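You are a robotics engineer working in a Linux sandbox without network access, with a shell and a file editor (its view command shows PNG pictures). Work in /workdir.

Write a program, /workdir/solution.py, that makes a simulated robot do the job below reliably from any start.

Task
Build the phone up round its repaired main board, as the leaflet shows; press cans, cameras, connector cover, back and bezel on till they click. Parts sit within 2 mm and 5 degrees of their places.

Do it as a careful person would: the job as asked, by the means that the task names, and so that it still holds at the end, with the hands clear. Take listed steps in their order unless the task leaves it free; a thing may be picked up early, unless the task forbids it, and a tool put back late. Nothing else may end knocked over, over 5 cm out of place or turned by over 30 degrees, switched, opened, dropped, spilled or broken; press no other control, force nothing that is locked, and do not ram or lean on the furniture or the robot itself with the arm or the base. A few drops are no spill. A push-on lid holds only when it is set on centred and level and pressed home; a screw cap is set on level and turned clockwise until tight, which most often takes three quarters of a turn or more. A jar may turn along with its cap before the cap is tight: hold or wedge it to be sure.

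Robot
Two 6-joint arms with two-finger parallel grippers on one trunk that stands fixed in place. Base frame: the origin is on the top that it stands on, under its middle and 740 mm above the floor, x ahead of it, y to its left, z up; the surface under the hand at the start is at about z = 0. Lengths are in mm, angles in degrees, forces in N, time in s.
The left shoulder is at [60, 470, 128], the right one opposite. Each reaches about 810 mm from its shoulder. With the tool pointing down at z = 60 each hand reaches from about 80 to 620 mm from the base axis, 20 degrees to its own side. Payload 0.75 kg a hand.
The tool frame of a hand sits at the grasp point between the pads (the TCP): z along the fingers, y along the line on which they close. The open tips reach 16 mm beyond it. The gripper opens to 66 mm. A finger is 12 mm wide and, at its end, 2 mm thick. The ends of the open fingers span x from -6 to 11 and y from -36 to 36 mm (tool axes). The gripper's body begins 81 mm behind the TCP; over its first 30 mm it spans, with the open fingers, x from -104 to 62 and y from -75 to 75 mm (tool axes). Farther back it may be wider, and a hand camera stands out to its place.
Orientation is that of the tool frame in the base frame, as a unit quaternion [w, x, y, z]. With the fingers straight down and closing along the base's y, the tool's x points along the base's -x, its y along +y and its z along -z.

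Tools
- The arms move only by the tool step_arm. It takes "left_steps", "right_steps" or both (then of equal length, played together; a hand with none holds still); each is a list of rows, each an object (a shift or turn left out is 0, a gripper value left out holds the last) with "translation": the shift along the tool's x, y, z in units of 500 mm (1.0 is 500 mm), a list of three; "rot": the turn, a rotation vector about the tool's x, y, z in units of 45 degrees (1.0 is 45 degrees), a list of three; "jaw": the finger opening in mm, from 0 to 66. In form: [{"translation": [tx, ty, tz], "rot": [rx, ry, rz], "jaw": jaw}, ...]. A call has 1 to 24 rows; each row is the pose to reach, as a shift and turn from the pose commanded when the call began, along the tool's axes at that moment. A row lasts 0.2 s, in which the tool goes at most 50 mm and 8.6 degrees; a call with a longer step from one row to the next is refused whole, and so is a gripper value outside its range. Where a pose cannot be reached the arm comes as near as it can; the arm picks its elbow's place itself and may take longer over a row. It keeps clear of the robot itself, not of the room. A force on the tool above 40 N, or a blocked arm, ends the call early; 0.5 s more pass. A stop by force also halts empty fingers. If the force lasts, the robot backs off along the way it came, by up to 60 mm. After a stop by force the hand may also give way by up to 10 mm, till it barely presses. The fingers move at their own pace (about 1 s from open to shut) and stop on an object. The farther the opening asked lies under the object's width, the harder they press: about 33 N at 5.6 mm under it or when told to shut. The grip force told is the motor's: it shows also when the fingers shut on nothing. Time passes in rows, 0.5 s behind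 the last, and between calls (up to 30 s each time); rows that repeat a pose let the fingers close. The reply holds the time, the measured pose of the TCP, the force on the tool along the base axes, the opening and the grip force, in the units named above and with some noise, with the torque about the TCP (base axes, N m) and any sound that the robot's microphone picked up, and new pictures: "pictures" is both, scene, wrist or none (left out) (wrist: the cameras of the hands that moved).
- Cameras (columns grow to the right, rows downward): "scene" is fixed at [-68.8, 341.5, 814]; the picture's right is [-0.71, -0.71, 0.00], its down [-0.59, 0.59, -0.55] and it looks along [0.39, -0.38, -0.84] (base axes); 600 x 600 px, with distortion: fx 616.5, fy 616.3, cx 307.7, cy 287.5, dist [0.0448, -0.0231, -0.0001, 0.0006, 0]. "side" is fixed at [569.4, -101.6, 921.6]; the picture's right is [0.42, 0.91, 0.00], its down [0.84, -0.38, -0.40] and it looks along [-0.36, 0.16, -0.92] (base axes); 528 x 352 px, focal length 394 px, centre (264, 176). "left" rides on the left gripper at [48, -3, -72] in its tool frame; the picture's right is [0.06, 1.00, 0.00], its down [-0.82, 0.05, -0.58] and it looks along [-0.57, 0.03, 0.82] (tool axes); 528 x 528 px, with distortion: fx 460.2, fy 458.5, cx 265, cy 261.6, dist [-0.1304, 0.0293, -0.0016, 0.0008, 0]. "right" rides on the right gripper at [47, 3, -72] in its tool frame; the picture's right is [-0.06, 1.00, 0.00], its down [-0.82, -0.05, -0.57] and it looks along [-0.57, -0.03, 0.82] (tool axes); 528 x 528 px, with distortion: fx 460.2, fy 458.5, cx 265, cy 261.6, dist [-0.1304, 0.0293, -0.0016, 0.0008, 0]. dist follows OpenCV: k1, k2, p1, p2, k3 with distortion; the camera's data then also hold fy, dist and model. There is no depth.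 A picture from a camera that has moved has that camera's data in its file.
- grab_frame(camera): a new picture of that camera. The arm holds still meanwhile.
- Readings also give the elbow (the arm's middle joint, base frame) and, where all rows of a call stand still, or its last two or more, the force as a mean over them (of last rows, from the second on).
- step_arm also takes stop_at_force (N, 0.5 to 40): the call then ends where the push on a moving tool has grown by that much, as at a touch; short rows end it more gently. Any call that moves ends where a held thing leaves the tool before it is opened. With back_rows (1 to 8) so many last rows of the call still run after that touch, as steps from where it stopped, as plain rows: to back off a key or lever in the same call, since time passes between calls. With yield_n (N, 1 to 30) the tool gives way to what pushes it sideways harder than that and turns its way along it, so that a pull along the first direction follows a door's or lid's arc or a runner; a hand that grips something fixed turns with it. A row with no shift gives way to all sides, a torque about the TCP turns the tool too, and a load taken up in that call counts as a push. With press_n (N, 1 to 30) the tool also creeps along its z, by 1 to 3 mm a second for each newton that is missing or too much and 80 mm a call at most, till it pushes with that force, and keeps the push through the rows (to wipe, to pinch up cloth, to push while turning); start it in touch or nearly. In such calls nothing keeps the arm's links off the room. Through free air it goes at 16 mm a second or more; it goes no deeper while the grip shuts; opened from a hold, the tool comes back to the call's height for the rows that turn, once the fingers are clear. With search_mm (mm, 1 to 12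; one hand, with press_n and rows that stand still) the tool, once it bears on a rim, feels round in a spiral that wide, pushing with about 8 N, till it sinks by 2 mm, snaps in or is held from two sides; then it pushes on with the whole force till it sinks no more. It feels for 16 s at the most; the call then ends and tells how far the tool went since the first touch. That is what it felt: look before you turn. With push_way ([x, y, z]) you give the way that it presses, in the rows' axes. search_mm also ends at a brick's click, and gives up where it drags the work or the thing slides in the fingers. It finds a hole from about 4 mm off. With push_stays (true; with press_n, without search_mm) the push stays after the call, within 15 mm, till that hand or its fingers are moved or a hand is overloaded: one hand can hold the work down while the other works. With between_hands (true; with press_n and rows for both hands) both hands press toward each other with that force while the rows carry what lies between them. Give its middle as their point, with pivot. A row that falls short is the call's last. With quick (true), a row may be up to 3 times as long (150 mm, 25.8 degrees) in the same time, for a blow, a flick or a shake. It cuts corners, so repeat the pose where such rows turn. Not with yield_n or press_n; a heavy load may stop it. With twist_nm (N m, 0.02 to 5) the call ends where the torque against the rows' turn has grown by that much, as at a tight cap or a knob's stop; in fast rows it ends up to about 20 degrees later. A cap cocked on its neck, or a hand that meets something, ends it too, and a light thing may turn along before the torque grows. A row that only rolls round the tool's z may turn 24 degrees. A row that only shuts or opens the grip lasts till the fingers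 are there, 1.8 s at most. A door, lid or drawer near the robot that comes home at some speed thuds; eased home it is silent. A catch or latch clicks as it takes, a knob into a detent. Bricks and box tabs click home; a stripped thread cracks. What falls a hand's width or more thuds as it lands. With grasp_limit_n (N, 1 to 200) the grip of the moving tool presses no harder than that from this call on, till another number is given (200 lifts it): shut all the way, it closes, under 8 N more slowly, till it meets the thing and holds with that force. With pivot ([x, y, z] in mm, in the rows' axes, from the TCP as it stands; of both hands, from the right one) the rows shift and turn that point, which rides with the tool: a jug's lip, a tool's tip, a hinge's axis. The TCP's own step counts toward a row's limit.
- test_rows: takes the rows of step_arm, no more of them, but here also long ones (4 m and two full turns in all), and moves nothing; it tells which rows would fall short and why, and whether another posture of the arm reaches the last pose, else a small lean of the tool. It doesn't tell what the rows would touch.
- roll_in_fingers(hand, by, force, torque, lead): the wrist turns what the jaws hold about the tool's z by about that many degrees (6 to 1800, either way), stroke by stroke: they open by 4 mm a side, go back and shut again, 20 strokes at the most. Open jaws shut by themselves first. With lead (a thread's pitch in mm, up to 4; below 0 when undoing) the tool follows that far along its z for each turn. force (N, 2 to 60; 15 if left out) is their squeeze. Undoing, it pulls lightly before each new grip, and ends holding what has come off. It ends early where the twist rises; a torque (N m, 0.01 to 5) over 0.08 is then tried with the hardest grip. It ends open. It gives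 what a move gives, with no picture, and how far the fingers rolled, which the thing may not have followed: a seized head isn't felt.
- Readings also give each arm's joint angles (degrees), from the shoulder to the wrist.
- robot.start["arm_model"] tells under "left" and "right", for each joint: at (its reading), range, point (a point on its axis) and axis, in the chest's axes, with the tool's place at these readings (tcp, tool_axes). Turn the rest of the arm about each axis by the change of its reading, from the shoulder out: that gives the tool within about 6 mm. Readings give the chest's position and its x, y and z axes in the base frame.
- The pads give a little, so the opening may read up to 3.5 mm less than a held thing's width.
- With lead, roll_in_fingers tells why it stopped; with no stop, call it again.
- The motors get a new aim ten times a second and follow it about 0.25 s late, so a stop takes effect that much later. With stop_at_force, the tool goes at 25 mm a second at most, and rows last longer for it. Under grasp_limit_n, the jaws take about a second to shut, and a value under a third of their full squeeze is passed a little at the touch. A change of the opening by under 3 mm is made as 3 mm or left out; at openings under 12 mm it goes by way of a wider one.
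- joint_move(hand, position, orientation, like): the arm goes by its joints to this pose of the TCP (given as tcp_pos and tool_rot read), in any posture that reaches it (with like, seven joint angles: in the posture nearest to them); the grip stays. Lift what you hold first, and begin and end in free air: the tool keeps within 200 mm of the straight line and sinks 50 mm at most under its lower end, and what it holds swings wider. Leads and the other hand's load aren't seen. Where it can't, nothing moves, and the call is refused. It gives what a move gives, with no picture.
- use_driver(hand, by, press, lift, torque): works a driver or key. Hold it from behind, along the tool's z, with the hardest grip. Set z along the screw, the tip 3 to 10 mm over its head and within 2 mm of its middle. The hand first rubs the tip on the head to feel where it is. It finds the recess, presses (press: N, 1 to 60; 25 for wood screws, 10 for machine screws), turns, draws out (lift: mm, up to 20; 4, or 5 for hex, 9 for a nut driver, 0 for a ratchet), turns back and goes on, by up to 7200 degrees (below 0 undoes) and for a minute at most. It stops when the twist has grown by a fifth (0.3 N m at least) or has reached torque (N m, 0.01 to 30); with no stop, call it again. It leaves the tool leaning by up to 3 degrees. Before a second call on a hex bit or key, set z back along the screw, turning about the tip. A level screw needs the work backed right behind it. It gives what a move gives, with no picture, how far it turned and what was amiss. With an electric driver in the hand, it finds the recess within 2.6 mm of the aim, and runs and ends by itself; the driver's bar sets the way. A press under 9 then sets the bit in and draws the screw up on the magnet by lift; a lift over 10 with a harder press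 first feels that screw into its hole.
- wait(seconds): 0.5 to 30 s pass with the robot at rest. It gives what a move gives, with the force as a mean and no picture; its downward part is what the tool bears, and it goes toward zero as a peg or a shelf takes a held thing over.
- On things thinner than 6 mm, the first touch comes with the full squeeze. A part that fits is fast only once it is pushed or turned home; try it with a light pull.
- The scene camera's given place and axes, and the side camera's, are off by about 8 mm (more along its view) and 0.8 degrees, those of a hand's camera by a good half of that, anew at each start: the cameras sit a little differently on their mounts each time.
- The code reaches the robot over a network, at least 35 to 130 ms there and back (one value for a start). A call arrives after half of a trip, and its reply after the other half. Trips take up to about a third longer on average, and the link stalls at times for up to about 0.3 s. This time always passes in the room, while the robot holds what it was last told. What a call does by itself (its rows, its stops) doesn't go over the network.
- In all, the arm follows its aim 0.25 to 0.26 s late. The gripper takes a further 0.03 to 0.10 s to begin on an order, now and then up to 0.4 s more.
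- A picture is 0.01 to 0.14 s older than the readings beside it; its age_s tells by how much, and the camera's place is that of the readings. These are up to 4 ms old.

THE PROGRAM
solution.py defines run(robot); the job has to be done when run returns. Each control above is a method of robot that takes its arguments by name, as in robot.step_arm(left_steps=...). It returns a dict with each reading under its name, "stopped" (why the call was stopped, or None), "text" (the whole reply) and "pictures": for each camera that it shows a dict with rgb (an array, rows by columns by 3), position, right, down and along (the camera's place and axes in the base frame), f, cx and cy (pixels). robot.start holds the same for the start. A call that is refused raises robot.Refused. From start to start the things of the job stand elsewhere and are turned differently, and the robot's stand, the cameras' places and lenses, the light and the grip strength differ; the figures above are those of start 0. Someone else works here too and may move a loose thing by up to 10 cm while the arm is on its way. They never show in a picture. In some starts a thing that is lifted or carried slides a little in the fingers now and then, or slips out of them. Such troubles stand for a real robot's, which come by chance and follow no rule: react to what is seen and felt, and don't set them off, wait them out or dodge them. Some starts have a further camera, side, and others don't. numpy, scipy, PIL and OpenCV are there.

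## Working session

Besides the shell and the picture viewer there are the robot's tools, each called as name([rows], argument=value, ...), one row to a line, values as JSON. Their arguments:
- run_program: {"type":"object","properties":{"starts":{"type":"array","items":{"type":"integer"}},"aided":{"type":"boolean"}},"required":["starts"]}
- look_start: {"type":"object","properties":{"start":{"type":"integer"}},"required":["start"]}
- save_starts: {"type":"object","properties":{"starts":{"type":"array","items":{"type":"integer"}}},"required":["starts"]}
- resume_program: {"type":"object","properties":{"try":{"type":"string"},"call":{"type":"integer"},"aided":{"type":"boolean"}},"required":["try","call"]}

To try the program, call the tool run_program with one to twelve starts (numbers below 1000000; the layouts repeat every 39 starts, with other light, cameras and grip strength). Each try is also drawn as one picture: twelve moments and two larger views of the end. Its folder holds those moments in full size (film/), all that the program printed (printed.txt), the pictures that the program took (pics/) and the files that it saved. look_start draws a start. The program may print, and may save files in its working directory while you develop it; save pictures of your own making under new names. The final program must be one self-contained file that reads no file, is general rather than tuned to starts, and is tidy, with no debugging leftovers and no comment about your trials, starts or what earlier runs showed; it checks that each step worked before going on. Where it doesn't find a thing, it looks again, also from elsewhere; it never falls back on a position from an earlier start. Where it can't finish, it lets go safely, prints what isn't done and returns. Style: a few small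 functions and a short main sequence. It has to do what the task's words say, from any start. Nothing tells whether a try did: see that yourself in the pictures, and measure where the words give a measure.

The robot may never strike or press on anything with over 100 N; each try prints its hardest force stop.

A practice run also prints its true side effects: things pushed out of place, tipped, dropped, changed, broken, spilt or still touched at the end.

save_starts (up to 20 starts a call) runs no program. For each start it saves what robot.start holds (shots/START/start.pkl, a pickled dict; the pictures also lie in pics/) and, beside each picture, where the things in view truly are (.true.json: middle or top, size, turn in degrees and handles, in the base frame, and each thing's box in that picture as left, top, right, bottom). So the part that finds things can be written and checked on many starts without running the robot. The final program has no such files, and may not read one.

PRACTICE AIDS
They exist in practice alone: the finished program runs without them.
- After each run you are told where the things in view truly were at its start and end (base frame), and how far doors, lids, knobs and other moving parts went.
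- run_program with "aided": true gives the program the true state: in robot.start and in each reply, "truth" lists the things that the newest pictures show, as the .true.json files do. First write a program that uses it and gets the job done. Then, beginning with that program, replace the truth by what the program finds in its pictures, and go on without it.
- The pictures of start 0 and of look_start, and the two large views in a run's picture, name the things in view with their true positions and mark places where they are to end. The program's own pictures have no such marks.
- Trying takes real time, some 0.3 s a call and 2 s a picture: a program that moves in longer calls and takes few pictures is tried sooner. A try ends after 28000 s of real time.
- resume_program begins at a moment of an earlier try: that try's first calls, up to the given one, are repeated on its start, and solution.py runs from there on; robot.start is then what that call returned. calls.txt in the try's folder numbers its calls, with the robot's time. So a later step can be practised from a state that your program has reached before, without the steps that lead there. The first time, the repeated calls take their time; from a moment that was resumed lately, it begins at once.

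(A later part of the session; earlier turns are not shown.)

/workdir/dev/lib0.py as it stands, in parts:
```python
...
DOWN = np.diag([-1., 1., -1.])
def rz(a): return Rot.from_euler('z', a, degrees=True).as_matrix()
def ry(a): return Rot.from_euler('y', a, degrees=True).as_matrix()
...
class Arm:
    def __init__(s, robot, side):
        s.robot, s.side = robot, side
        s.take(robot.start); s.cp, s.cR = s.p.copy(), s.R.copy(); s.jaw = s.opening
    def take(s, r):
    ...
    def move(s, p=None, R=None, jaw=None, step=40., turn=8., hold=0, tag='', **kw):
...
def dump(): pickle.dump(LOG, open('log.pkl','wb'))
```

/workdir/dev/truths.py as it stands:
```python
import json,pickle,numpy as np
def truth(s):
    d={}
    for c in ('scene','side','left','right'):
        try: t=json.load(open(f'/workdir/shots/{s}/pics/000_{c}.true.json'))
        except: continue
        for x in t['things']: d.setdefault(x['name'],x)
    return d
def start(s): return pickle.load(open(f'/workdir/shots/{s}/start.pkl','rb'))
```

run_program(starts=[0], aided=true)

```text
start 0: the program ran to its end; ended at 32 s after 20 calls; force stops 0; side effects: none; picture: runs/004_start0/film.png
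truly, at the start (base frame, mm): repaired main board middle [275.0, 220.0, 16.0], turned -103.0 degrees; phone earpiece middle [374.0, 113.0, 15.0], turned -103.0 degrees; coin motor middle [258.0, 142.0, 15.0], turned -103.0 degrees; loudspeaker box middle [447.0, 187.0, 16.0], turned -103.0 degrees; small charging board middle [432.0, 119.0, 15.0], turned -103.0 degrees; flat phone battery middle [218.0, -147.0, 15.0], turned -110.0 degrees; charging coil plate middle [293.0, -174.0, 13.0], turned -110.0 degrees; sim card carrier middle [377.0, -191.0, 15.0], turned -110.0 degrees; large shield can middle [341.0, 216.0, 14.0], turned -103.0 degrees; small shield can middle [331.0, 172.0, 14.0], turned -103.0 degrees; connector cover middle [321.0, 125.0, 14.0], turned -103.0 degrees; large camera middle [395.0, 204.0, 15.0], turned -103.0 degrees; small camera middle [385.0, 160.0, 15.0], turned -103.0 degrees; teal phone back middle [233.0, -253.0, 14.0], turned -110.0 degrees; camera bezel middle [358.0, -261.0, 14.0], turned -110.0 degrees; open phone frame middle [358.0, 0.0, 27.0], turned -90.0 degrees
truly, at the end (base frame, mm): repaired main board middle [275.0, 220.0, 16.0], turned -103.0 degrees; phone earpiece middle [374.0, 113.0, 15.0], turned -103.0 degrees; coin motor middle [258.0, 142.0, 15.0], turned -103.0 degrees; loudspeaker box middle [447.0, 187.0, 16.0], turned -103.0 degrees; small charging board middle [432.0, 119.0, 15.0], turned -103.0 degrees; flat phone battery middle [218.0, -147.0, 15.0], turned -110.0 degrees; charging coil plate middle [293.0, -174.0, 13.0], turned -110.0 degrees; sim card carrier middle [377.0, -191.0, 15.0], turned -110.0 degrees; large shield can middle [341.0, 216.0, 14.0], turned -103.0 degrees; small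 shield can middle [331.0, 172.0, 14.0], turned -103.0 degrees; connector cover middle [321.0, 125.0, 14.0], turned -103.0 degrees; large camera middle [395.0, 204.0, 15.0], turned -103.0 degrees; small camera middle [385.0, 160.0, 15.0], turned -103.0 degrees; teal phone back middle [233.0, -253.0, 14.0], turned -110.0 degrees; camera bezel middle [358.0, -261.0, 14.0], turned -110.0 degrees; small heat pad middle [275.0, -503.0, 10.0], turned -90.0 degrees
right [543.7 -45.  255.4] [ 537.5 -129.   258.2] [-8.1 -7.2 -2.1] None
right [543.7  40.  255.4] [ 537.4 -127.5  256.6] [-4.5 -5.8 -0.2] None
right [ 498.7 -130.   177.4] [ 493.7 -295.1  164. ] [15.5 10.3  2.7] None
right [498.7 -45.  177.4] [ 489.9 -212.9  176.7] [-13.1 -12.1  -5.5] None
right [498.7  40.  177.4] [ 490.9 -127.5  177.6] [-16.2 -17.   -6.9] None
right [ 453.7 -130.    99.5] [ 447.7 -294.4   88.4] [13.6  8.9 -2.1] None
right [453.7 -45.   99.5] [ 444.9 -212.8   99.3] [-11.3 -12.1  -2. ] None
right [453.7  40.   99.5] [ 446.2 -127.5  100.5] [-10.9 -13.1  -3.4] None
clock: 15.9
left_tcp_pos: [301.9, 379.4, 298.8]
left_tool_rot: [-0.002, -0.003, 1.0, 0.0]
left_force: [5.1, -1.9, 1.9]
left_moment: [-0.01, -0.14, 0.03]
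left_opening: 66.0
left_gripper_force: 0.1
left_joint angles: [20.5, -17.5, 0.0, 94.7, 0.1, 103.0, 20.7]
left_elbow: [29.0, 482.0, 431.9]
right_tcp_pos: [446.2, -127.5, 100.5]
right_tool_rot: [0.216, 0.002, 0.976, 0.006]
right_force: [-10.9, -13.1, -3.4]
right_moment: [0.39, -0.11, 0.14]
right_opening: 66.0
right_gripper_force: 0.1
right_joint angles: [48.4, 23.0, 0.0, 86.3, -21.9, 55.1, 58.7]
right_elbow: [174.0, -340.8, 381.1]
right joints allow a turn about the tool's z of: [110.0, -230.0]
chest position: [-0.2, -0.0, 127.9]
chest axes: [[1.0, 0.0, 0.0], [0.0, 1.0, 0.0], [0.0, 0.0, 1.0]]
left [543.7 215.  255.4] [542.5 215.  256.4] [-17.7  11.  -10.5] None
left [543.7 130.  255.4] [543.3 135.5 259.5] [-9.9  8.3 -3. ] None
left [498.7 215.  177.4] [495.9 220.  160.7] [ 3.4 -3.4 -4. ] None
left [498.7 130.  177.4] [497.8 137.  177.3] [-13.5  14.7  -5.9] None
left [453.7 215.   99.5] [453.1 219.5  89.5] [ 11.9 -11.1  -1.4] None
left [453.7 130.   99.5] [452.6 138.1 100.2] [-10.1  12.7  -2.5] None
clock: 29.9
left_tcp_pos: [452.6, 138.1, 100.2]
left_tool_rot: [0.216, 0.0, 0.976, 0.001]
left_force: [-10.1, 12.7, -2.5]
left_moment: [-0.29, -0.1, -0.11]
left_opening: 66.0
left_gripper_force: 0.0
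left_joint angles: [47.1, 22.6, 0.0, 87.0, -22.2, 55.0, 57.5]
left_elbow: [176.1, 345.1, 382.0]
right_tcp_pos: [293.9, -470.0, 273.3]
right_tool_rot: [-0.005, -0.001, 1.0, 0.011]
right_force: [2.4, 0.6, -1.8]
right_moment: [-0.05, -0.2, -0.01]
right_opening: 66.0
right_gripper_force: 0.1
right_joint angles: [-1.1, -22.6, 0.0, 104.0, 1.3, 99.3, -1.1]
right_elbow: [0.1, -468.9, 427.9]
left joints allow a turn about the tool's z of: [230.0, -110.0]
chest position: [-0.2, -0.0, 127.9]
chest axes: [[1.0, 0.0, 0.0], [0.0, 1.0, 0.0], [0.0, 0.0, 1.0]]
```

```bash
cd /workdir/runs/004_start0; ls . pics | head -60; head -3 printed.txt; head -c 1500 calls.txt; python3 -c "
import pickle
L=pickle.load(open('log.pkl','rb'))
for l in L[:5]: print(l['side'],l['cp'],l['r'][l['side']+'_tcp_pos'],[k for k in l['r']]); 
print(L[2]['r']['text'])
print(L[2]['r']['truth'][:1] if 'truth' in L[2]['r'] else None)
"
```

```text
.:
calls.txt
film
film.png
log.pkl
pics
printed.txt
solution.py

pics:
000_left.json
000_left.png
000_right.json
000_right.png
000_scene.json
000_scene.png
000_side.json
000_side.png
003_right.json
003_right.png
004_right.json
004_right.png
006_right.json
006_right.png
007_right.json
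007_right.png
008_right.json
008_right.png
009_right.json
009_right.png
011_right.json
011_right.png
012_right.json
012_right.png
013_right.json
013_right.png
017_left.json
017_left.png
018_left.json
018_left.png
019_left.json
019_left.png
021_left.json
021_left.png
022_left.json
022_left.png
023_left.json
023_left.png
right [ 543.7 -130.   255.4] [ 537.3 -129.3  257.9] [-10.2  -8.3  -3.5] None
right [543.7 -45.  255.4] [ 537.5 -129.   258.2] [-8.1 -7.2 -2.1] None
right [543.7  40.  255.4] [ 537.4 -127.5  256.6] [-4.5 -5.8 -0.2] None
1 1.4 s step_arm
2 2.8 s step_arm
3 4.7 s step_arm
4 5.5 s step_arm
5 6.3 s step_arm
6 8.4 s step_arm
7 9.8 s step_arm
8 11.2 s step_arm
9 13.0 s step_arm
10 14.5 s step_arm
11 15.9 s step_arm
12 18.7 s step_arm
13 20.3 s step_arm
14 22.3 s step_arm
15 23.6 s step_arm
16 25.5 s step_arm
17 26.9 s step_arm
18 28.5 s step_arm
19 29.9 s step_arm
20 32.2 s step_arm
left [300. 380. 300.] [303.7, 377.6, 299.1] ['stopped', 'text', 'clock', 'left_tcp_pos', 'left_tool_rot', 'left_force', 'left_moment', 'left_opening', 'left_gripper_force', 'left_joint angles', 'left_elbow', 'right_tcp_pos', 'right_tool_rot', 'right_force', 'right_moment', 'right_opening', 'right_gripper_force', 'right_joint angles', 'right_elbow', "left joints allow a turn about the tool's z of", 'chest position', 'chest axes', 'truth', 'pictures']
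right [ 330. -130.  260.] [329.8, -126.2, 252.9] ['stopped', 'text', 'clock', 'left_tcp_pos', 'left_tool_rot', 'left_force', 'left_moment', 'left_opening', 'left_gripper_force', 'left_joint angles', 'left_elbow', 'right_tcp_pos', 'right_tool_rot', 'right_force', 'right_moment', 'right_opening', 'right_gripper_force', 'right_joint angles', 'right_elbow', "right joints allow a turn about the tool's z of", 'chest position', 'chest axes', 'truth', 'pictures']
right [ 543.71658892 -130.          255.37761281] [537.3, -129.3, 257.9] ['stopped', 'text', 'clock', 'left_tcp_pos', 'left_tool_rot', 'left_force', 'left_moment', 'left_opening', 'left_gripper_force', 'left_joint angles', 'left_elbow', 'right_tcp_pos', 'right_tool_rot', 'right_force', 'right_moment', 'right_opening', 'right_gripper_force', 'right_joint angles', 'right_elbow', 'right hand out of reach, approached as far as the arm can', "right joints allow a turn about the tool's z of", 'chest position', 'chest axes', 'truth', 'pictures']
right [543.71658892 -45.         255.37761281] [537.5, -129.0, 258.2] ['stopped', 'text', 'clock', 'left_tcp_pos', 'left_tool_rot', 'left_force', 'left_moment', 'left_opening', 'left_gripper_force', 'left_joint angles', 'left_elbow', 'right_tcp_pos', 'right_tool_rot', 'right_force', 'right_moment', 'right_opening', 'right_gripper_force', 'right_joint angles', 'right_elbow', 'right hand out of reach, approached as far as the arm can', "right joints allow a turn about the tool's z of", 'chest position', 'chest axes', 'truth', 'pictures']
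right [543.71658892  40.         255.37761281] [537.4, -127.5, 256.6] ['stopped', 'text', 'clock', 'left_tcp_pos', 'left_tool_rot', 'left_force', 'left_moment', 'left_opening', 'left_gripper_force', 'left_joint angles', 'left_elbow', 'right_tcp_pos', 'right_tool_rot', 'right_force', 'right_moment', 'right_opening', 'right_gripper_force', 'right_joint angles', 'right_elbow', 'right hand out of reach, approached as far as the arm can', "right joints allow a turn about the tool's z of", 'chest position', 'chest axes', 'truth', 'pictures']
clock: 4.7
left_tcp_pos: [302.9, 378.7, 298.8]
left_tool_rot: [-0.001, -0.002, 1.0, 0.0]
left_force: [8.4, -4.2, 5.9]
left_moment: [-0.01, -0.28, 0.02]
left_opening: 66.0
left_gripper_force: 0.0
left_joint angles: [20.6, -17.3, 0.0, 94.5, 0.0, 103.0, 20.7]
left_elbow: [29.9, 481.0, 432.0]
right_tcp_pos: [537.3, -129.3, 257.9]
right_tool_rot: [0.215, 0.001, 0.977, 0.005]
right_force: [-10.2, -8.3, -3.5]
right_moment: [0.09, -0.26, -0.01]
right_opening: 66.0
right_gripper_force: 0.0
right_joint angles: [40.7, 45.8, 0.0, 15.3, -15.7, 99.0, 35.5]
right_elbow: [255.0, -303.3, 294.0]
right hand out of reach, approached as far as the arm can: row 6 (row 6: the arm is stretched; short by 5.0 mm and 0.0 degrees)
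right joints allow a turn about the tool's z of: [140.0, -210.0]
chest position: [-0.2, -0.0, 127.9]
chest axes: [[1.0, 0.0, 0.0], [0.0, 1.0, 0.0], [0.0, 0.0, 1.0]]
[{'name': 'repaired main board', 'centre': [275.0, 220.0, 16.0], 'size': [57.0, 38.0, 5.0], 'yaw': -103.0, 'tilt': 0, 'foot_top_z': [13.0, 18.0]}]
```

```bash
cd /workdir; cat > dev/mont.py <<'E'
import sys,cv2,numpy as np
# mont.py out cols scale rot files...
out,cols,sc,rot=sys.argv[1],int(sys.argv[2]),float(sys.argv[3]),int(sys.argv[4])
ims=[]
for f in sys.argv[5:]:
    crop=None
    if ':' in f: f,c=f.split(':'); crop=[int(v) for v in c.split(',')]
    i=cv2.imread(f)
    if crop: i=i[crop[1]:crop[3],crop[0]:crop[2]]
    if rot: i=i[::-1,::-1]
    i=cv2.resize(i,None,fx=sc,fy=sc,interpolation=cv2.INTER_CUBIC if sc>1 else cv2.INTER_AREA)
    i=np.clip(255*(i/255.)**0.75,0,255).astype(np.uint8)
    cv2.putText(i,f.split('/')[-1][:-4],(3,12),0,0.4,(0,255,255),1)
    ims.append(i)
H=max(i.shape[0] for i in ims);W=max(i.shape[1] for i in ims)
rows=(len(ims)+cols-1)//cols
M=np.zeros((rows*H,cols*W,3),np.uint8)
for k,i in enumerate(ims): M[k//cols*H:k//cols*H+i.shape[0],k%cols*W:k%cols*W+i.shape[1]]=i
cv2.imwrite(out,M)
E
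P=runs/004_start0/pics; python3 dev/mont.py dev/m.png 3 1 1 $P/017_left.png $P/018_left.png $P/003_right.png $P/019_left.png $P/021_left.png $P/009_right.png  $P/022_left.png $P/023_left.png $P/013_right.png; ls $P | tail -30 | tr '\n' ' '
```

```text
003_right.json 003_right.png 004_right.json 004_right.png 006_right.json 006_right.png 007_right.json 007_right.png 008_right.json 008_right.png 009_right.json 009_right.png 011_right.json 011_right.png 012_right.json 012_right.png 013_right.json 013_right.png 017_left.json 017_left.png 018_left.json 018_left.png 019_left.json 019_left.png 021_left.json 021_left.png 022_left.json 022_left.png 023_left.json 023_left.png 
```

View /workdir/dev/m.png

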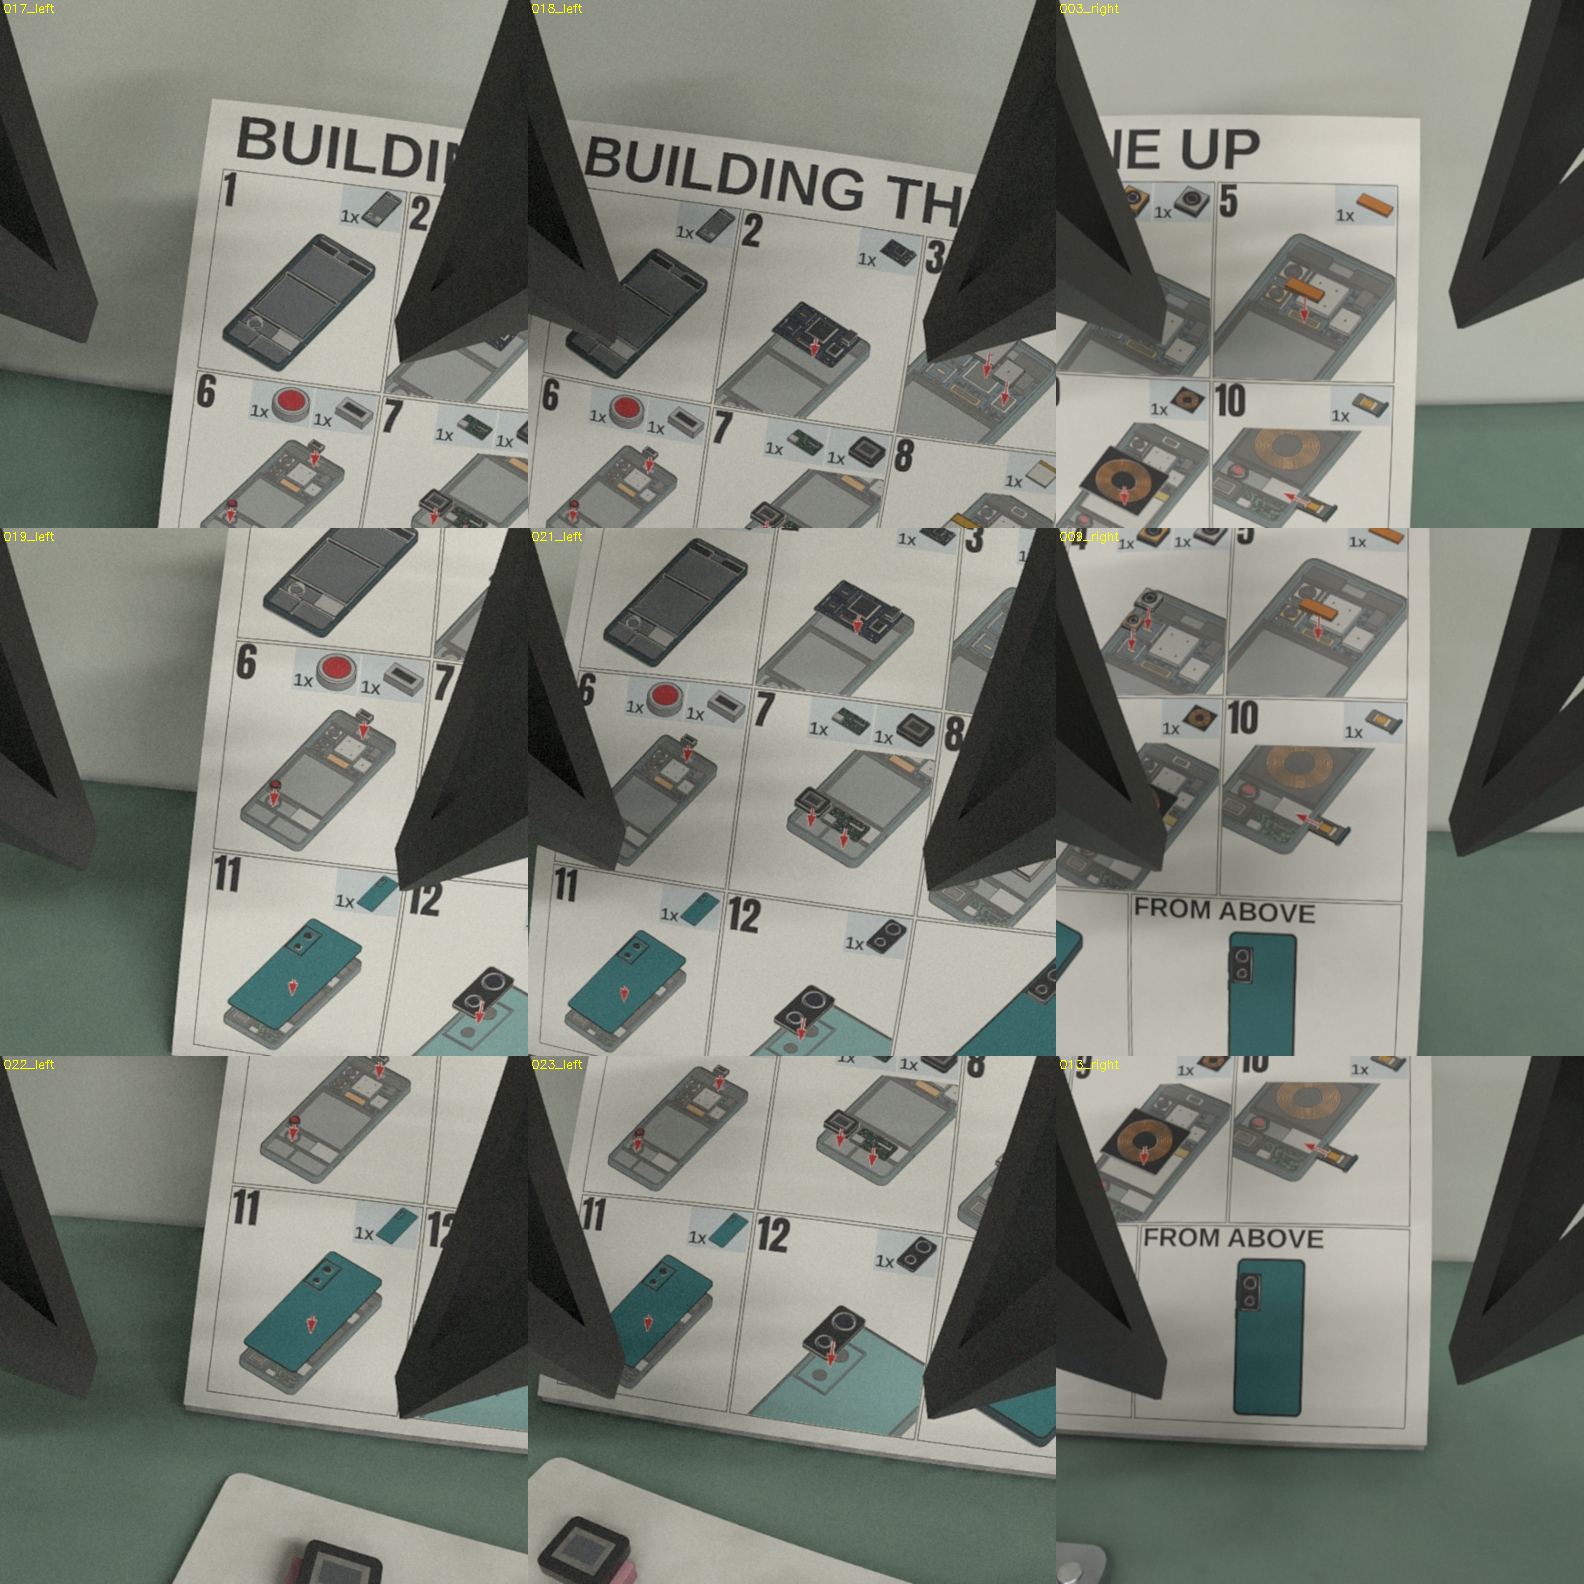

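```bash
cd /workdir; cat > dev/e2.py <<'E'
def run(robot):
    L, R = Arm(robot,'left'), Arm(robot,'right')
    T={t['name']:t for t in robot.start['truth']}
    print(robot.start['truth'][-1])
    def look(arm,pt,yaw,pitch,dist,tag):
        Rt=rz(yaw)@ry(pitch)@DOWN
        al=Rt@np.array([-0.57,0,0.82]); up=Rt@np.array([0.82,0,0.57])
        cam=np.array(pt)-(al+0.1*up)*dist
        r=arm.move(cam-Rt@np.array([48,0,-72]),Rt,pictures='wrist',hold=1,tag=tag)
        print(tag,arm.side,arm.cp.round(1),arm.p,arm.f,r['stopped'],[k for k in r if 'reach' in k])
    L.move([250,380,300],DOWN)
    c=np.array(T['open phone frame']['centre'],float)
    look(R,c,0,34,220,'frame')
    for dx in (-50,0,50): look(R,c+[dx,0,0],0,25,135,'frame')
    look(R,c+[-30,-30,0],90,0,125,'side')
    look(R,c+[-30,-30,0],90,-20,135,'side')
    look(R,c+[40,-10,0],90,0,125,'side')
    R.move(R.cp+[0,0,80])
    for n in ('sim card carrier','camera bezel','teal phone back','charging coil plate','flat phone battery'):
        look(R,T[n]['centre'],0,0,130 if n[0] in 'sc' else 160,n)
    look(R,T['sim card carrier']['centre'],70,-15,140,'sim')
    R.move([250,-300,250],DOWN)
    for n in ('repaired main board','coin motor','connector cover','large shield can','small camera','small charging board','loudspeaker box'):
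        look(L,T[n]['centre'],-13,0,130,n)
    look(L,T['repaired main board']['centre'],-13,30,130,'board')
    look(L,T['small shield can']['centre'],-103,-15,140,'board')
    L.move([300,300,280],DOWN)
    dump()
E
cat dev/lib0.py dev/e2.py > solution.py
```

```text
(no output)
```

run_program(starts=[1], aided=true)

```text
start 1: the program crashed; ended at 0 s after 1 calls; force stops 0; side effects: none; picture: runs/005_start1/film.png
truly, at the start (base frame, mm): repaired main board middle [245.0, 223.0, 16.0], turned -103.0 degrees; phone earpiece middle [344.0, 116.0, 15.0], turned -103.0 degrees; coin motor middle [227.0, 145.0, 15.0], turned -103.0 degrees; loudspeaker box middle [416.0, 190.0, 16.0], turned -103.0 degrees; small charging board middle [401.0, 121.0, 15.0], turned -103.0 degrees; flat phone battery middle [242.0, -165.0, 15.0], turned -102.0 degrees; charging coil plate middle [320.0, -182.0, 13.0], turned -102.0 degrees; sim card carrier middle [406.0, -188.0, 15.0], turned -102.0 degrees; large shield can middle [310.0, 218.0, 14.0], turned -103.0 degrees; small shield can middle [300.0, 174.0, 14.0], turned -103.0 degrees; connector cover middle [290.0, 128.0, 14.0], turned -103.0 degrees; large camera middle [364.0, 206.0, 15.0], turned -103.0 degrees; small camera middle [354.0, 163.0, 15.0], turned -103.0 degrees; teal phone back middle [271.0, -269.0, 14.0], turned -102.0 degrees; camera bezel middle [396.0, -259.0, 14.0], turned -102.0 degrees; open phone frame middle [308.0, 0.0, 27.0], turned -90.0 degrees
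truly, at the end (base frame, mm): repaired main board middle [245.0, 223.0, 16.0], turned -103.0 degrees; phone earpiece middle [344.0, 116.0, 15.0], turned -103.0 degrees; coin motor middle [227.0, 145.0, 15.0], turned -103.0 degrees; loudspeaker box middle [416.0, 190.0, 16.0], turned -103.0 degrees; small charging board middle [401.0, 121.0, 15.0], turned -103.0 degrees; flat phone battery middle [242.0, -165.0, 15.0], turned -102.0 degrees; charging coil plate middle [320.0, -182.0, 13.0], turned -102.0 degrees; sim card carrier middle [406.0, -188.0, 15.0], turned -102.0 degrees; large shield can middle [310.0, 218.0, 14.0], turned -103.0 degrees; small shield can middle [300.0, 174.0, 14.0], turned -103.0 degrees; connector cover middle [290.0, 128.0, 14.0], turned -103.0 degrees; large camera middle [364.0, 206.0, 15.0], turned -103.0 degrees; small camera middle [354.0, 163.0, 15.0], turned -103.0 degrees; teal phone back middle [271.0, -269.0, 14.0], turned -102.0 degrees; camera bezel middle [396.0, -259.0, 14.0], turned -102.0 degrees; open phone frame middle [308.0, 0.0, 27.0], turned -90.0 degrees
{'name': 'open phone frame', 'centre': [308.0, 0.0, 27.0], 'size': [64.0, 148.0, 10.0], 'yaw': -90.0, 'tilt': 0, 'foot_top_z': [22.0, 32.0]}
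Traceback (most recent call last):
  File "solution.py", line 43, in run
    L.move([250,380,300],DOWN)
    ~~~~~~^^^^^^^^^^^^^^^^^^^^
  File "solution.py", line 28, in move
    r = s.robot.step_arm(**{s.side+'_steps': rows}, **k2)
Refused: 66.1 is not a number from 0 to 66
```

```bash
cd /workdir; sed -i 's/s.jaw = s.opening$/s.jaw = min(66.,s.opening)/' dev/lib0.py; cat dev/lib0.py dev/e2.py > solution.py
```

```text
(no output)
```

run_program(starts=[1], aided=true)

```text
start 1: the program ran to its end; ended at 45 s after 26 calls; force stops 0; side effects: none; picture: runs/006_start1/film.png
truly, at the start (base frame, mm): repaired main board middle [245.0, 223.0, 16.0], turned -103.0 degrees; phone earpiece middle [344.0, 116.0, 15.0], turned -103.0 degrees; coin motor middle [227.0, 145.0, 15.0], turned -103.0 degrees; loudspeaker box middle [416.0, 190.0, 16.0], turned -103.0 degrees; small charging board middle [401.0, 121.0, 15.0], turned -103.0 degrees; flat phone battery middle [242.0, -165.0, 15.0], turned -102.0 degrees; charging coil plate middle [320.0, -182.0, 13.0], turned -102.0 degrees; sim card carrier middle [406.0, -188.0, 15.0], turned -102.0 degrees; large shield can middle [310.0, 218.0, 14.0], turned -103.0 degrees; small shield can middle [300.0, 174.0, 14.0], turned -103.0 degrees; connector cover middle [290.0, 128.0, 14.0], turned -103.0 degrees; large camera middle [364.0, 206.0, 15.0], turned -103.0 degrees; small camera middle [354.0, 163.0, 15.0], turned -103.0 degrees; teal phone back middle [271.0, -269.0, 14.0], turned -102.0 degrees; camera bezel middle [396.0, -259.0, 14.0], turned -102.0 degrees; open phone frame middle [308.0, 0.0, 27.0], turned -90.0 degrees
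truly, at the end (base frame, mm): repaired main board middle [245.0, 223.0, 16.0], turned -103.0 degrees; phone earpiece middle [344.0, 116.0, 15.0], turned -103.0 degrees; coin motor middle [227.0, 145.0, 15.0], turned -103.0 degrees; loudspeaker box middle [416.0, 190.0, 16.0], turned -103.0 degrees; small charging board middle [401.0, 121.0, 15.0], turned -103.0 degrees; flat phone battery middle [242.0, -165.0, 15.0], turned -102.0 degrees; charging coil plate middle [320.0, -182.0, 13.0], turned -102.0 degrees; sim card carrier middle [406.0, -188.0, 15.0], turned -102.0 degrees; large shield can middle [310.0, 218.0, 14.0], turned -103.0 degrees; small shield can middle [300.0, 174.0, 14.0], turned -103.0 degrees; connector cover middle [290.0, 128.0, 14.0], turned -103.0 degrees; large camera middle [364.0, 206.0, 15.0], turned -103.0 degrees; small camera middle [354.0, 163.0, 15.0], turned -103.0 degrees; teal phone back middle [271.0, -269.0, 14.0], turned -102.0 degrees; camera bezel middle [396.0, -259.0, 14.0], turned -102.0 degrees; wide parts board middle [310.0, -231.0, 7.0], turned -102.0 degrees
{'name': 'open phone frame', 'centre': [308.0, 0.0, 27.0], 'size': [64.0, 148.0, 10.0], 'yaw': -90.0, 'tilt': 0, 'foot_top_z': [22.0, 32.0]}
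frame right [326.4   0.  160.5] [343.3 -37.7 213.1] [0.1 2.2 1.8] None ['right hand out of reach, approached as far as the arm can']
frame right [261.4   0.   76.6] [322.2 -40.2 110.1] [ -6.4 -10.7  -5. ] None []
frame right [311.4  -0.   76.6] [365.6 -39.3 136.3] [-16.3 -21.2  -7.3] None []
frame right [361.4  -0.   76.6] [411.3 -37.1 155.9] [1.9 3.2 3.3] None []
side right [278.  -43.   64.6] [344.1 -81.3  96.6] [10.1 17.5 -0.7] None []
side right [278.  -62.7  64.5] [343.9 -99.6  99.8] [ 8.1 15.4 -1.3] None []
side right [348.  -23.   64.6] [405.1 -63.7 142.4] [-10.8 -18.1  -5. ] None []
sim card carrier right [ 390.6 -188.    57. ] [ 447.2 -224.4  140.8] [14.1 12.5  0.7] None []
camera bezel right [ 380.6 -259.    56. ] [ 439.8 -298.3  138.4] [14.4  9.5  1.1] None []
teal phone back right [ 240.9 -269.    82.3] [ 305.3 -305.2  106.4] [11.1  7.6 -2. ] None []
charging coil plate right [ 304.6 -182.    55. ] [ 369.1 -221.9  115.1] [ -8.2 -11.9  -3.9] None []
flat phone battery right [ 211.9 -165.    83.3] [ 277.  -202.2   93.3] [ 7.5 12.5 -3.5] None []
sim right [ 394.8 -218.8   58.8] [ 447.7 -256.7  155.5] [-13.1  -5.9  -4.6] None []
repaired main board left [230.  226.5  58. ] [230.9 227.8  60.6] [1.9 0.  7.2] None []
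coin motor left [212.  148.5  57. ] [211.9 152.1  57.9] [-5.8 12.7 -2.9] None []
connector cover left [275.  131.5  56. ] [272.4 132.1  57.8] [-9.3 12.3 -1.3] None []
large shield can left [295.  221.5  56. ] [295.4 221.4  51.4] [  9.6 -11.8  -2.3] None []
small camera left [339.  166.5  57. ] [338.9 167.5  59.3] [-9.3 11.8 -1.8] None []
small charging board left [386.  124.5  57. ] [383.6 124.8  58.5] [-12.8  12.8  -1.7] None []
loudspeaker box left [401.  193.5  58. ] [399.  191.7  48.9] [ 15.1 -12.4  -1.8] None []
board left [252.4 221.3  60.1] [254.2 218.8  55.6] [11.6 -8.6 -6.1] None []
board left [307.4 205.9  57.8] [307.4 205.5  52.3] [ 9.9 -9.5 -1.8] None []
```

```bash
cd /workdir; P=runs/006_start1/pics; python3 -c "
import pickle
L=pickle.load(open('runs/006_start1/log.pkl','rb'))
print([l for l in L[1]['r']['text'].split('\n') if 'reach' in l or 'right_joint' in l])
"; ls $P/*.png | tr '\n' ' '; python3 dev/mont.py dev/m.png 3 1 1 $(ls $P/*left.png | tail -9)
```

```text
['right_joint angles: [54.4, 48.3, 0.0, 16.5, 7.2, 120.5, 57.3]', 'right hand out of reach, approached as far as the arm can: row 2 (row 2: the arm is stretched; short by 14.0 mm and 6.0 degrees)']
runs/006_start1/pics/000_left.png runs/006_start1/pics/000_right.png runs/006_start1/pics/000_scene.png runs/006_start1/pics/000_side.png runs/006_start1/pics/002_right.png runs/006_start1/pics/003_right.png runs/006_start1/pics/004_right.png runs/006_start1/pics/006_right.png runs/006_start1/pics/007_right.png runs/006_start1/pics/008_right.png runs/006_start1/pics/010_right.png runs/006_start1/pics/012_right.png runs/006_start1/pics/014_right.png runs/006_start1/pics/015_right.png runs/006_start1/pics/016_right.png runs/006_start1/pics/017_right.png runs/006_start1/pics/019_right.png runs/006_start1/pics/021_left.png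 runs/006_start1/pics/023_left.png runs/006_start1/pics/024_left.png runs/006_start1/pics/025_left.png runs/006_start1/pics/026_left.png runs/006_start1/pics/028_left.png runs/006_start1/pics/029_left.png runs/006_start1/pics/030_left.png runs/006_start1/pics/031_left.png 
```

View /workdir/dev/m.png

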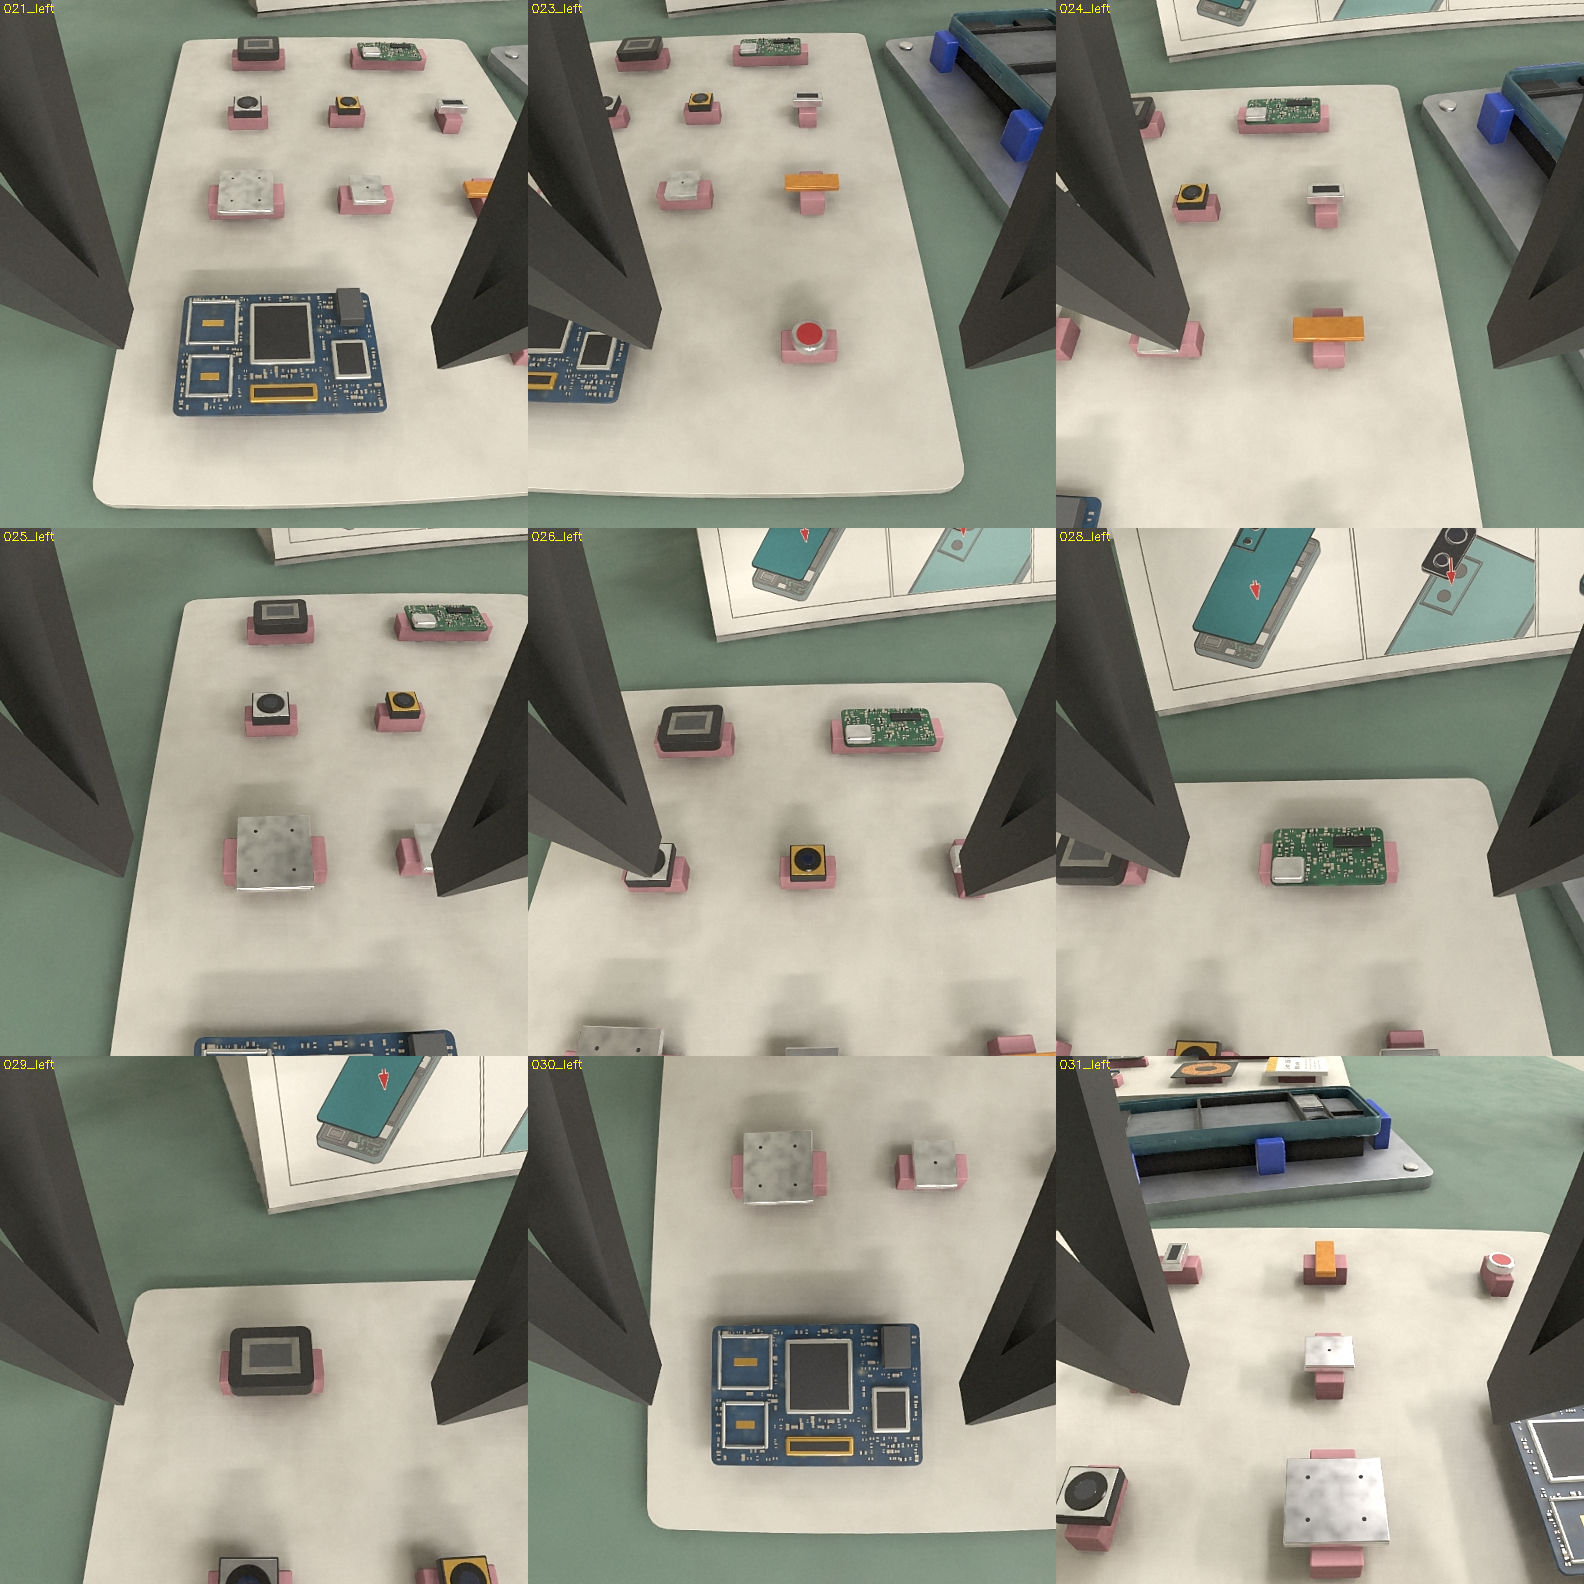

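View /workdir/runs/006_start1/film.png

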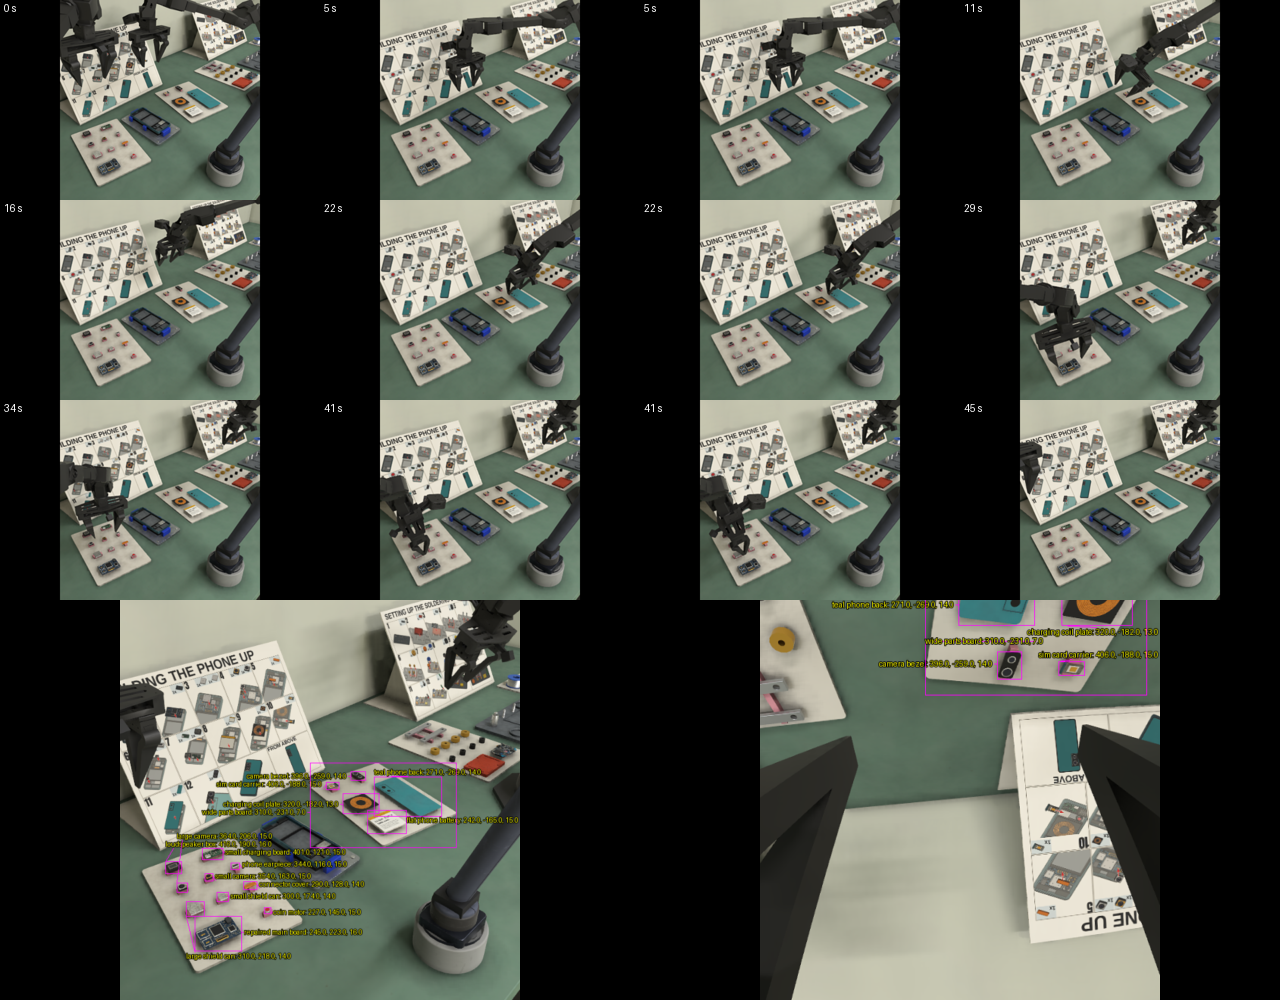

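```bash
cd /workdir; ls runs/006_start1/film; python3 -c "
import sys; sys.path.insert(0,'dev')
from truths import *
import numpy as np
for s in (0,1,5):
  m=start(s)['arm_model']
  for side in ('left','right'):
    P=np.array(m[side]['point']); print(side, m[side]['at'], np.linalg.norm(P[3]-P[1]), np.linalg.norm(P[5]-P[3]), np.linalg.norm(P[4]-P[3]),np.linalg.norm(P[6]-P[5]), np.linalg.norm(np.array(m[side]['tcp'])-P[5]))
    a=np.array(m[side]['axis']); T=np.array(m[side]['tool_axes']); print('  off',T@(np.array(m[side]['tcp'])-P[5]), 'elev up', np.degrees(np.arcsin((P[3]-P[1])[2]/np.linalg.norm(P[3]-P[1]))), 'elev fore', np.degrees(np.arcsin((P[5]-P[3])[2]/np.linalg.norm(P[5]-P[3]))))
"
```

```text
00_0s.png
01_5s.png
02_5s.png
03_11s.png
04_16s.png
05_22s.png
06_22s.png
07_29s.png
08_34s.png
09_41s.png
10_41s.png
11_45s.png
left [32.11, 0.16, 0.0, 83.4, -0.15, 97.0, 31.92] 305.92786731515645 300.01243307569774 199.99784998844362 104.80610669231064 199.8098596165865
  off [6.4540000e-02 1.8490000e-02 1.9981916e+02] elev up 78.6073268402764 elev fore 6.430352059511849
right [61.14, 22.98, 0.0, 52.61, 0.0, 105.18, 61.1] 305.9058024948203 300.03249823977404 199.94124136855805 104.71041017969515 199.71865210840977
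  off [ 1.8144000e-01 -4.3430000e-02  1.9971563e+02] elev up 55.79708547902707 elev fore 14.397033139305757
left [49.14, -0.2, 0.0, 79.75, 0.01, 101.13, 49.05] 305.8440288774656 300.06247682774335 199.99272486768115 104.8078241354146 199.8137382664165
  off [8.2680000e-02 2.0730000e-02 1.9980669e+02] elev up 78.97566549101059 elev fore 10.464649598764385
right [55.37, 38.65, 0.0, 30.69, -0.01, 111.17, 55.26] 305.82442675496014 300.0267654726824 200.00012499996095 104.7042501525129 199.7076613452774
  off [ 8.2730000e-02 -4.1290000e-02  1.9971455e+02] elev up 40.127255890469534 elev fore 20.668990240686686
left [49.38, 1.25, 0.0, 81.11, -0.05, 98.17, 49.33] 305.9260204690016 299.9472120223824 199.98632453245398 104.80424609718827 199.8081329676047
  off [1.0090000e-01 1.5000000e-03 1.9981575e+02] elev up 77.52221255458976 elev fore 7.6443385738450536
right [52.54, 20.64, 0.0, 61.53, 0.08, 98.59, 52.26] 305.899525988518 300.0170995126778 199.94344200298244 104.70955066277382 199.71812636813914
  off [ 1.3092000e-01 -7.4940000e-02  1.9971435e+02] elev up 58.13544912215231 elev fore 7.835277756400338
```

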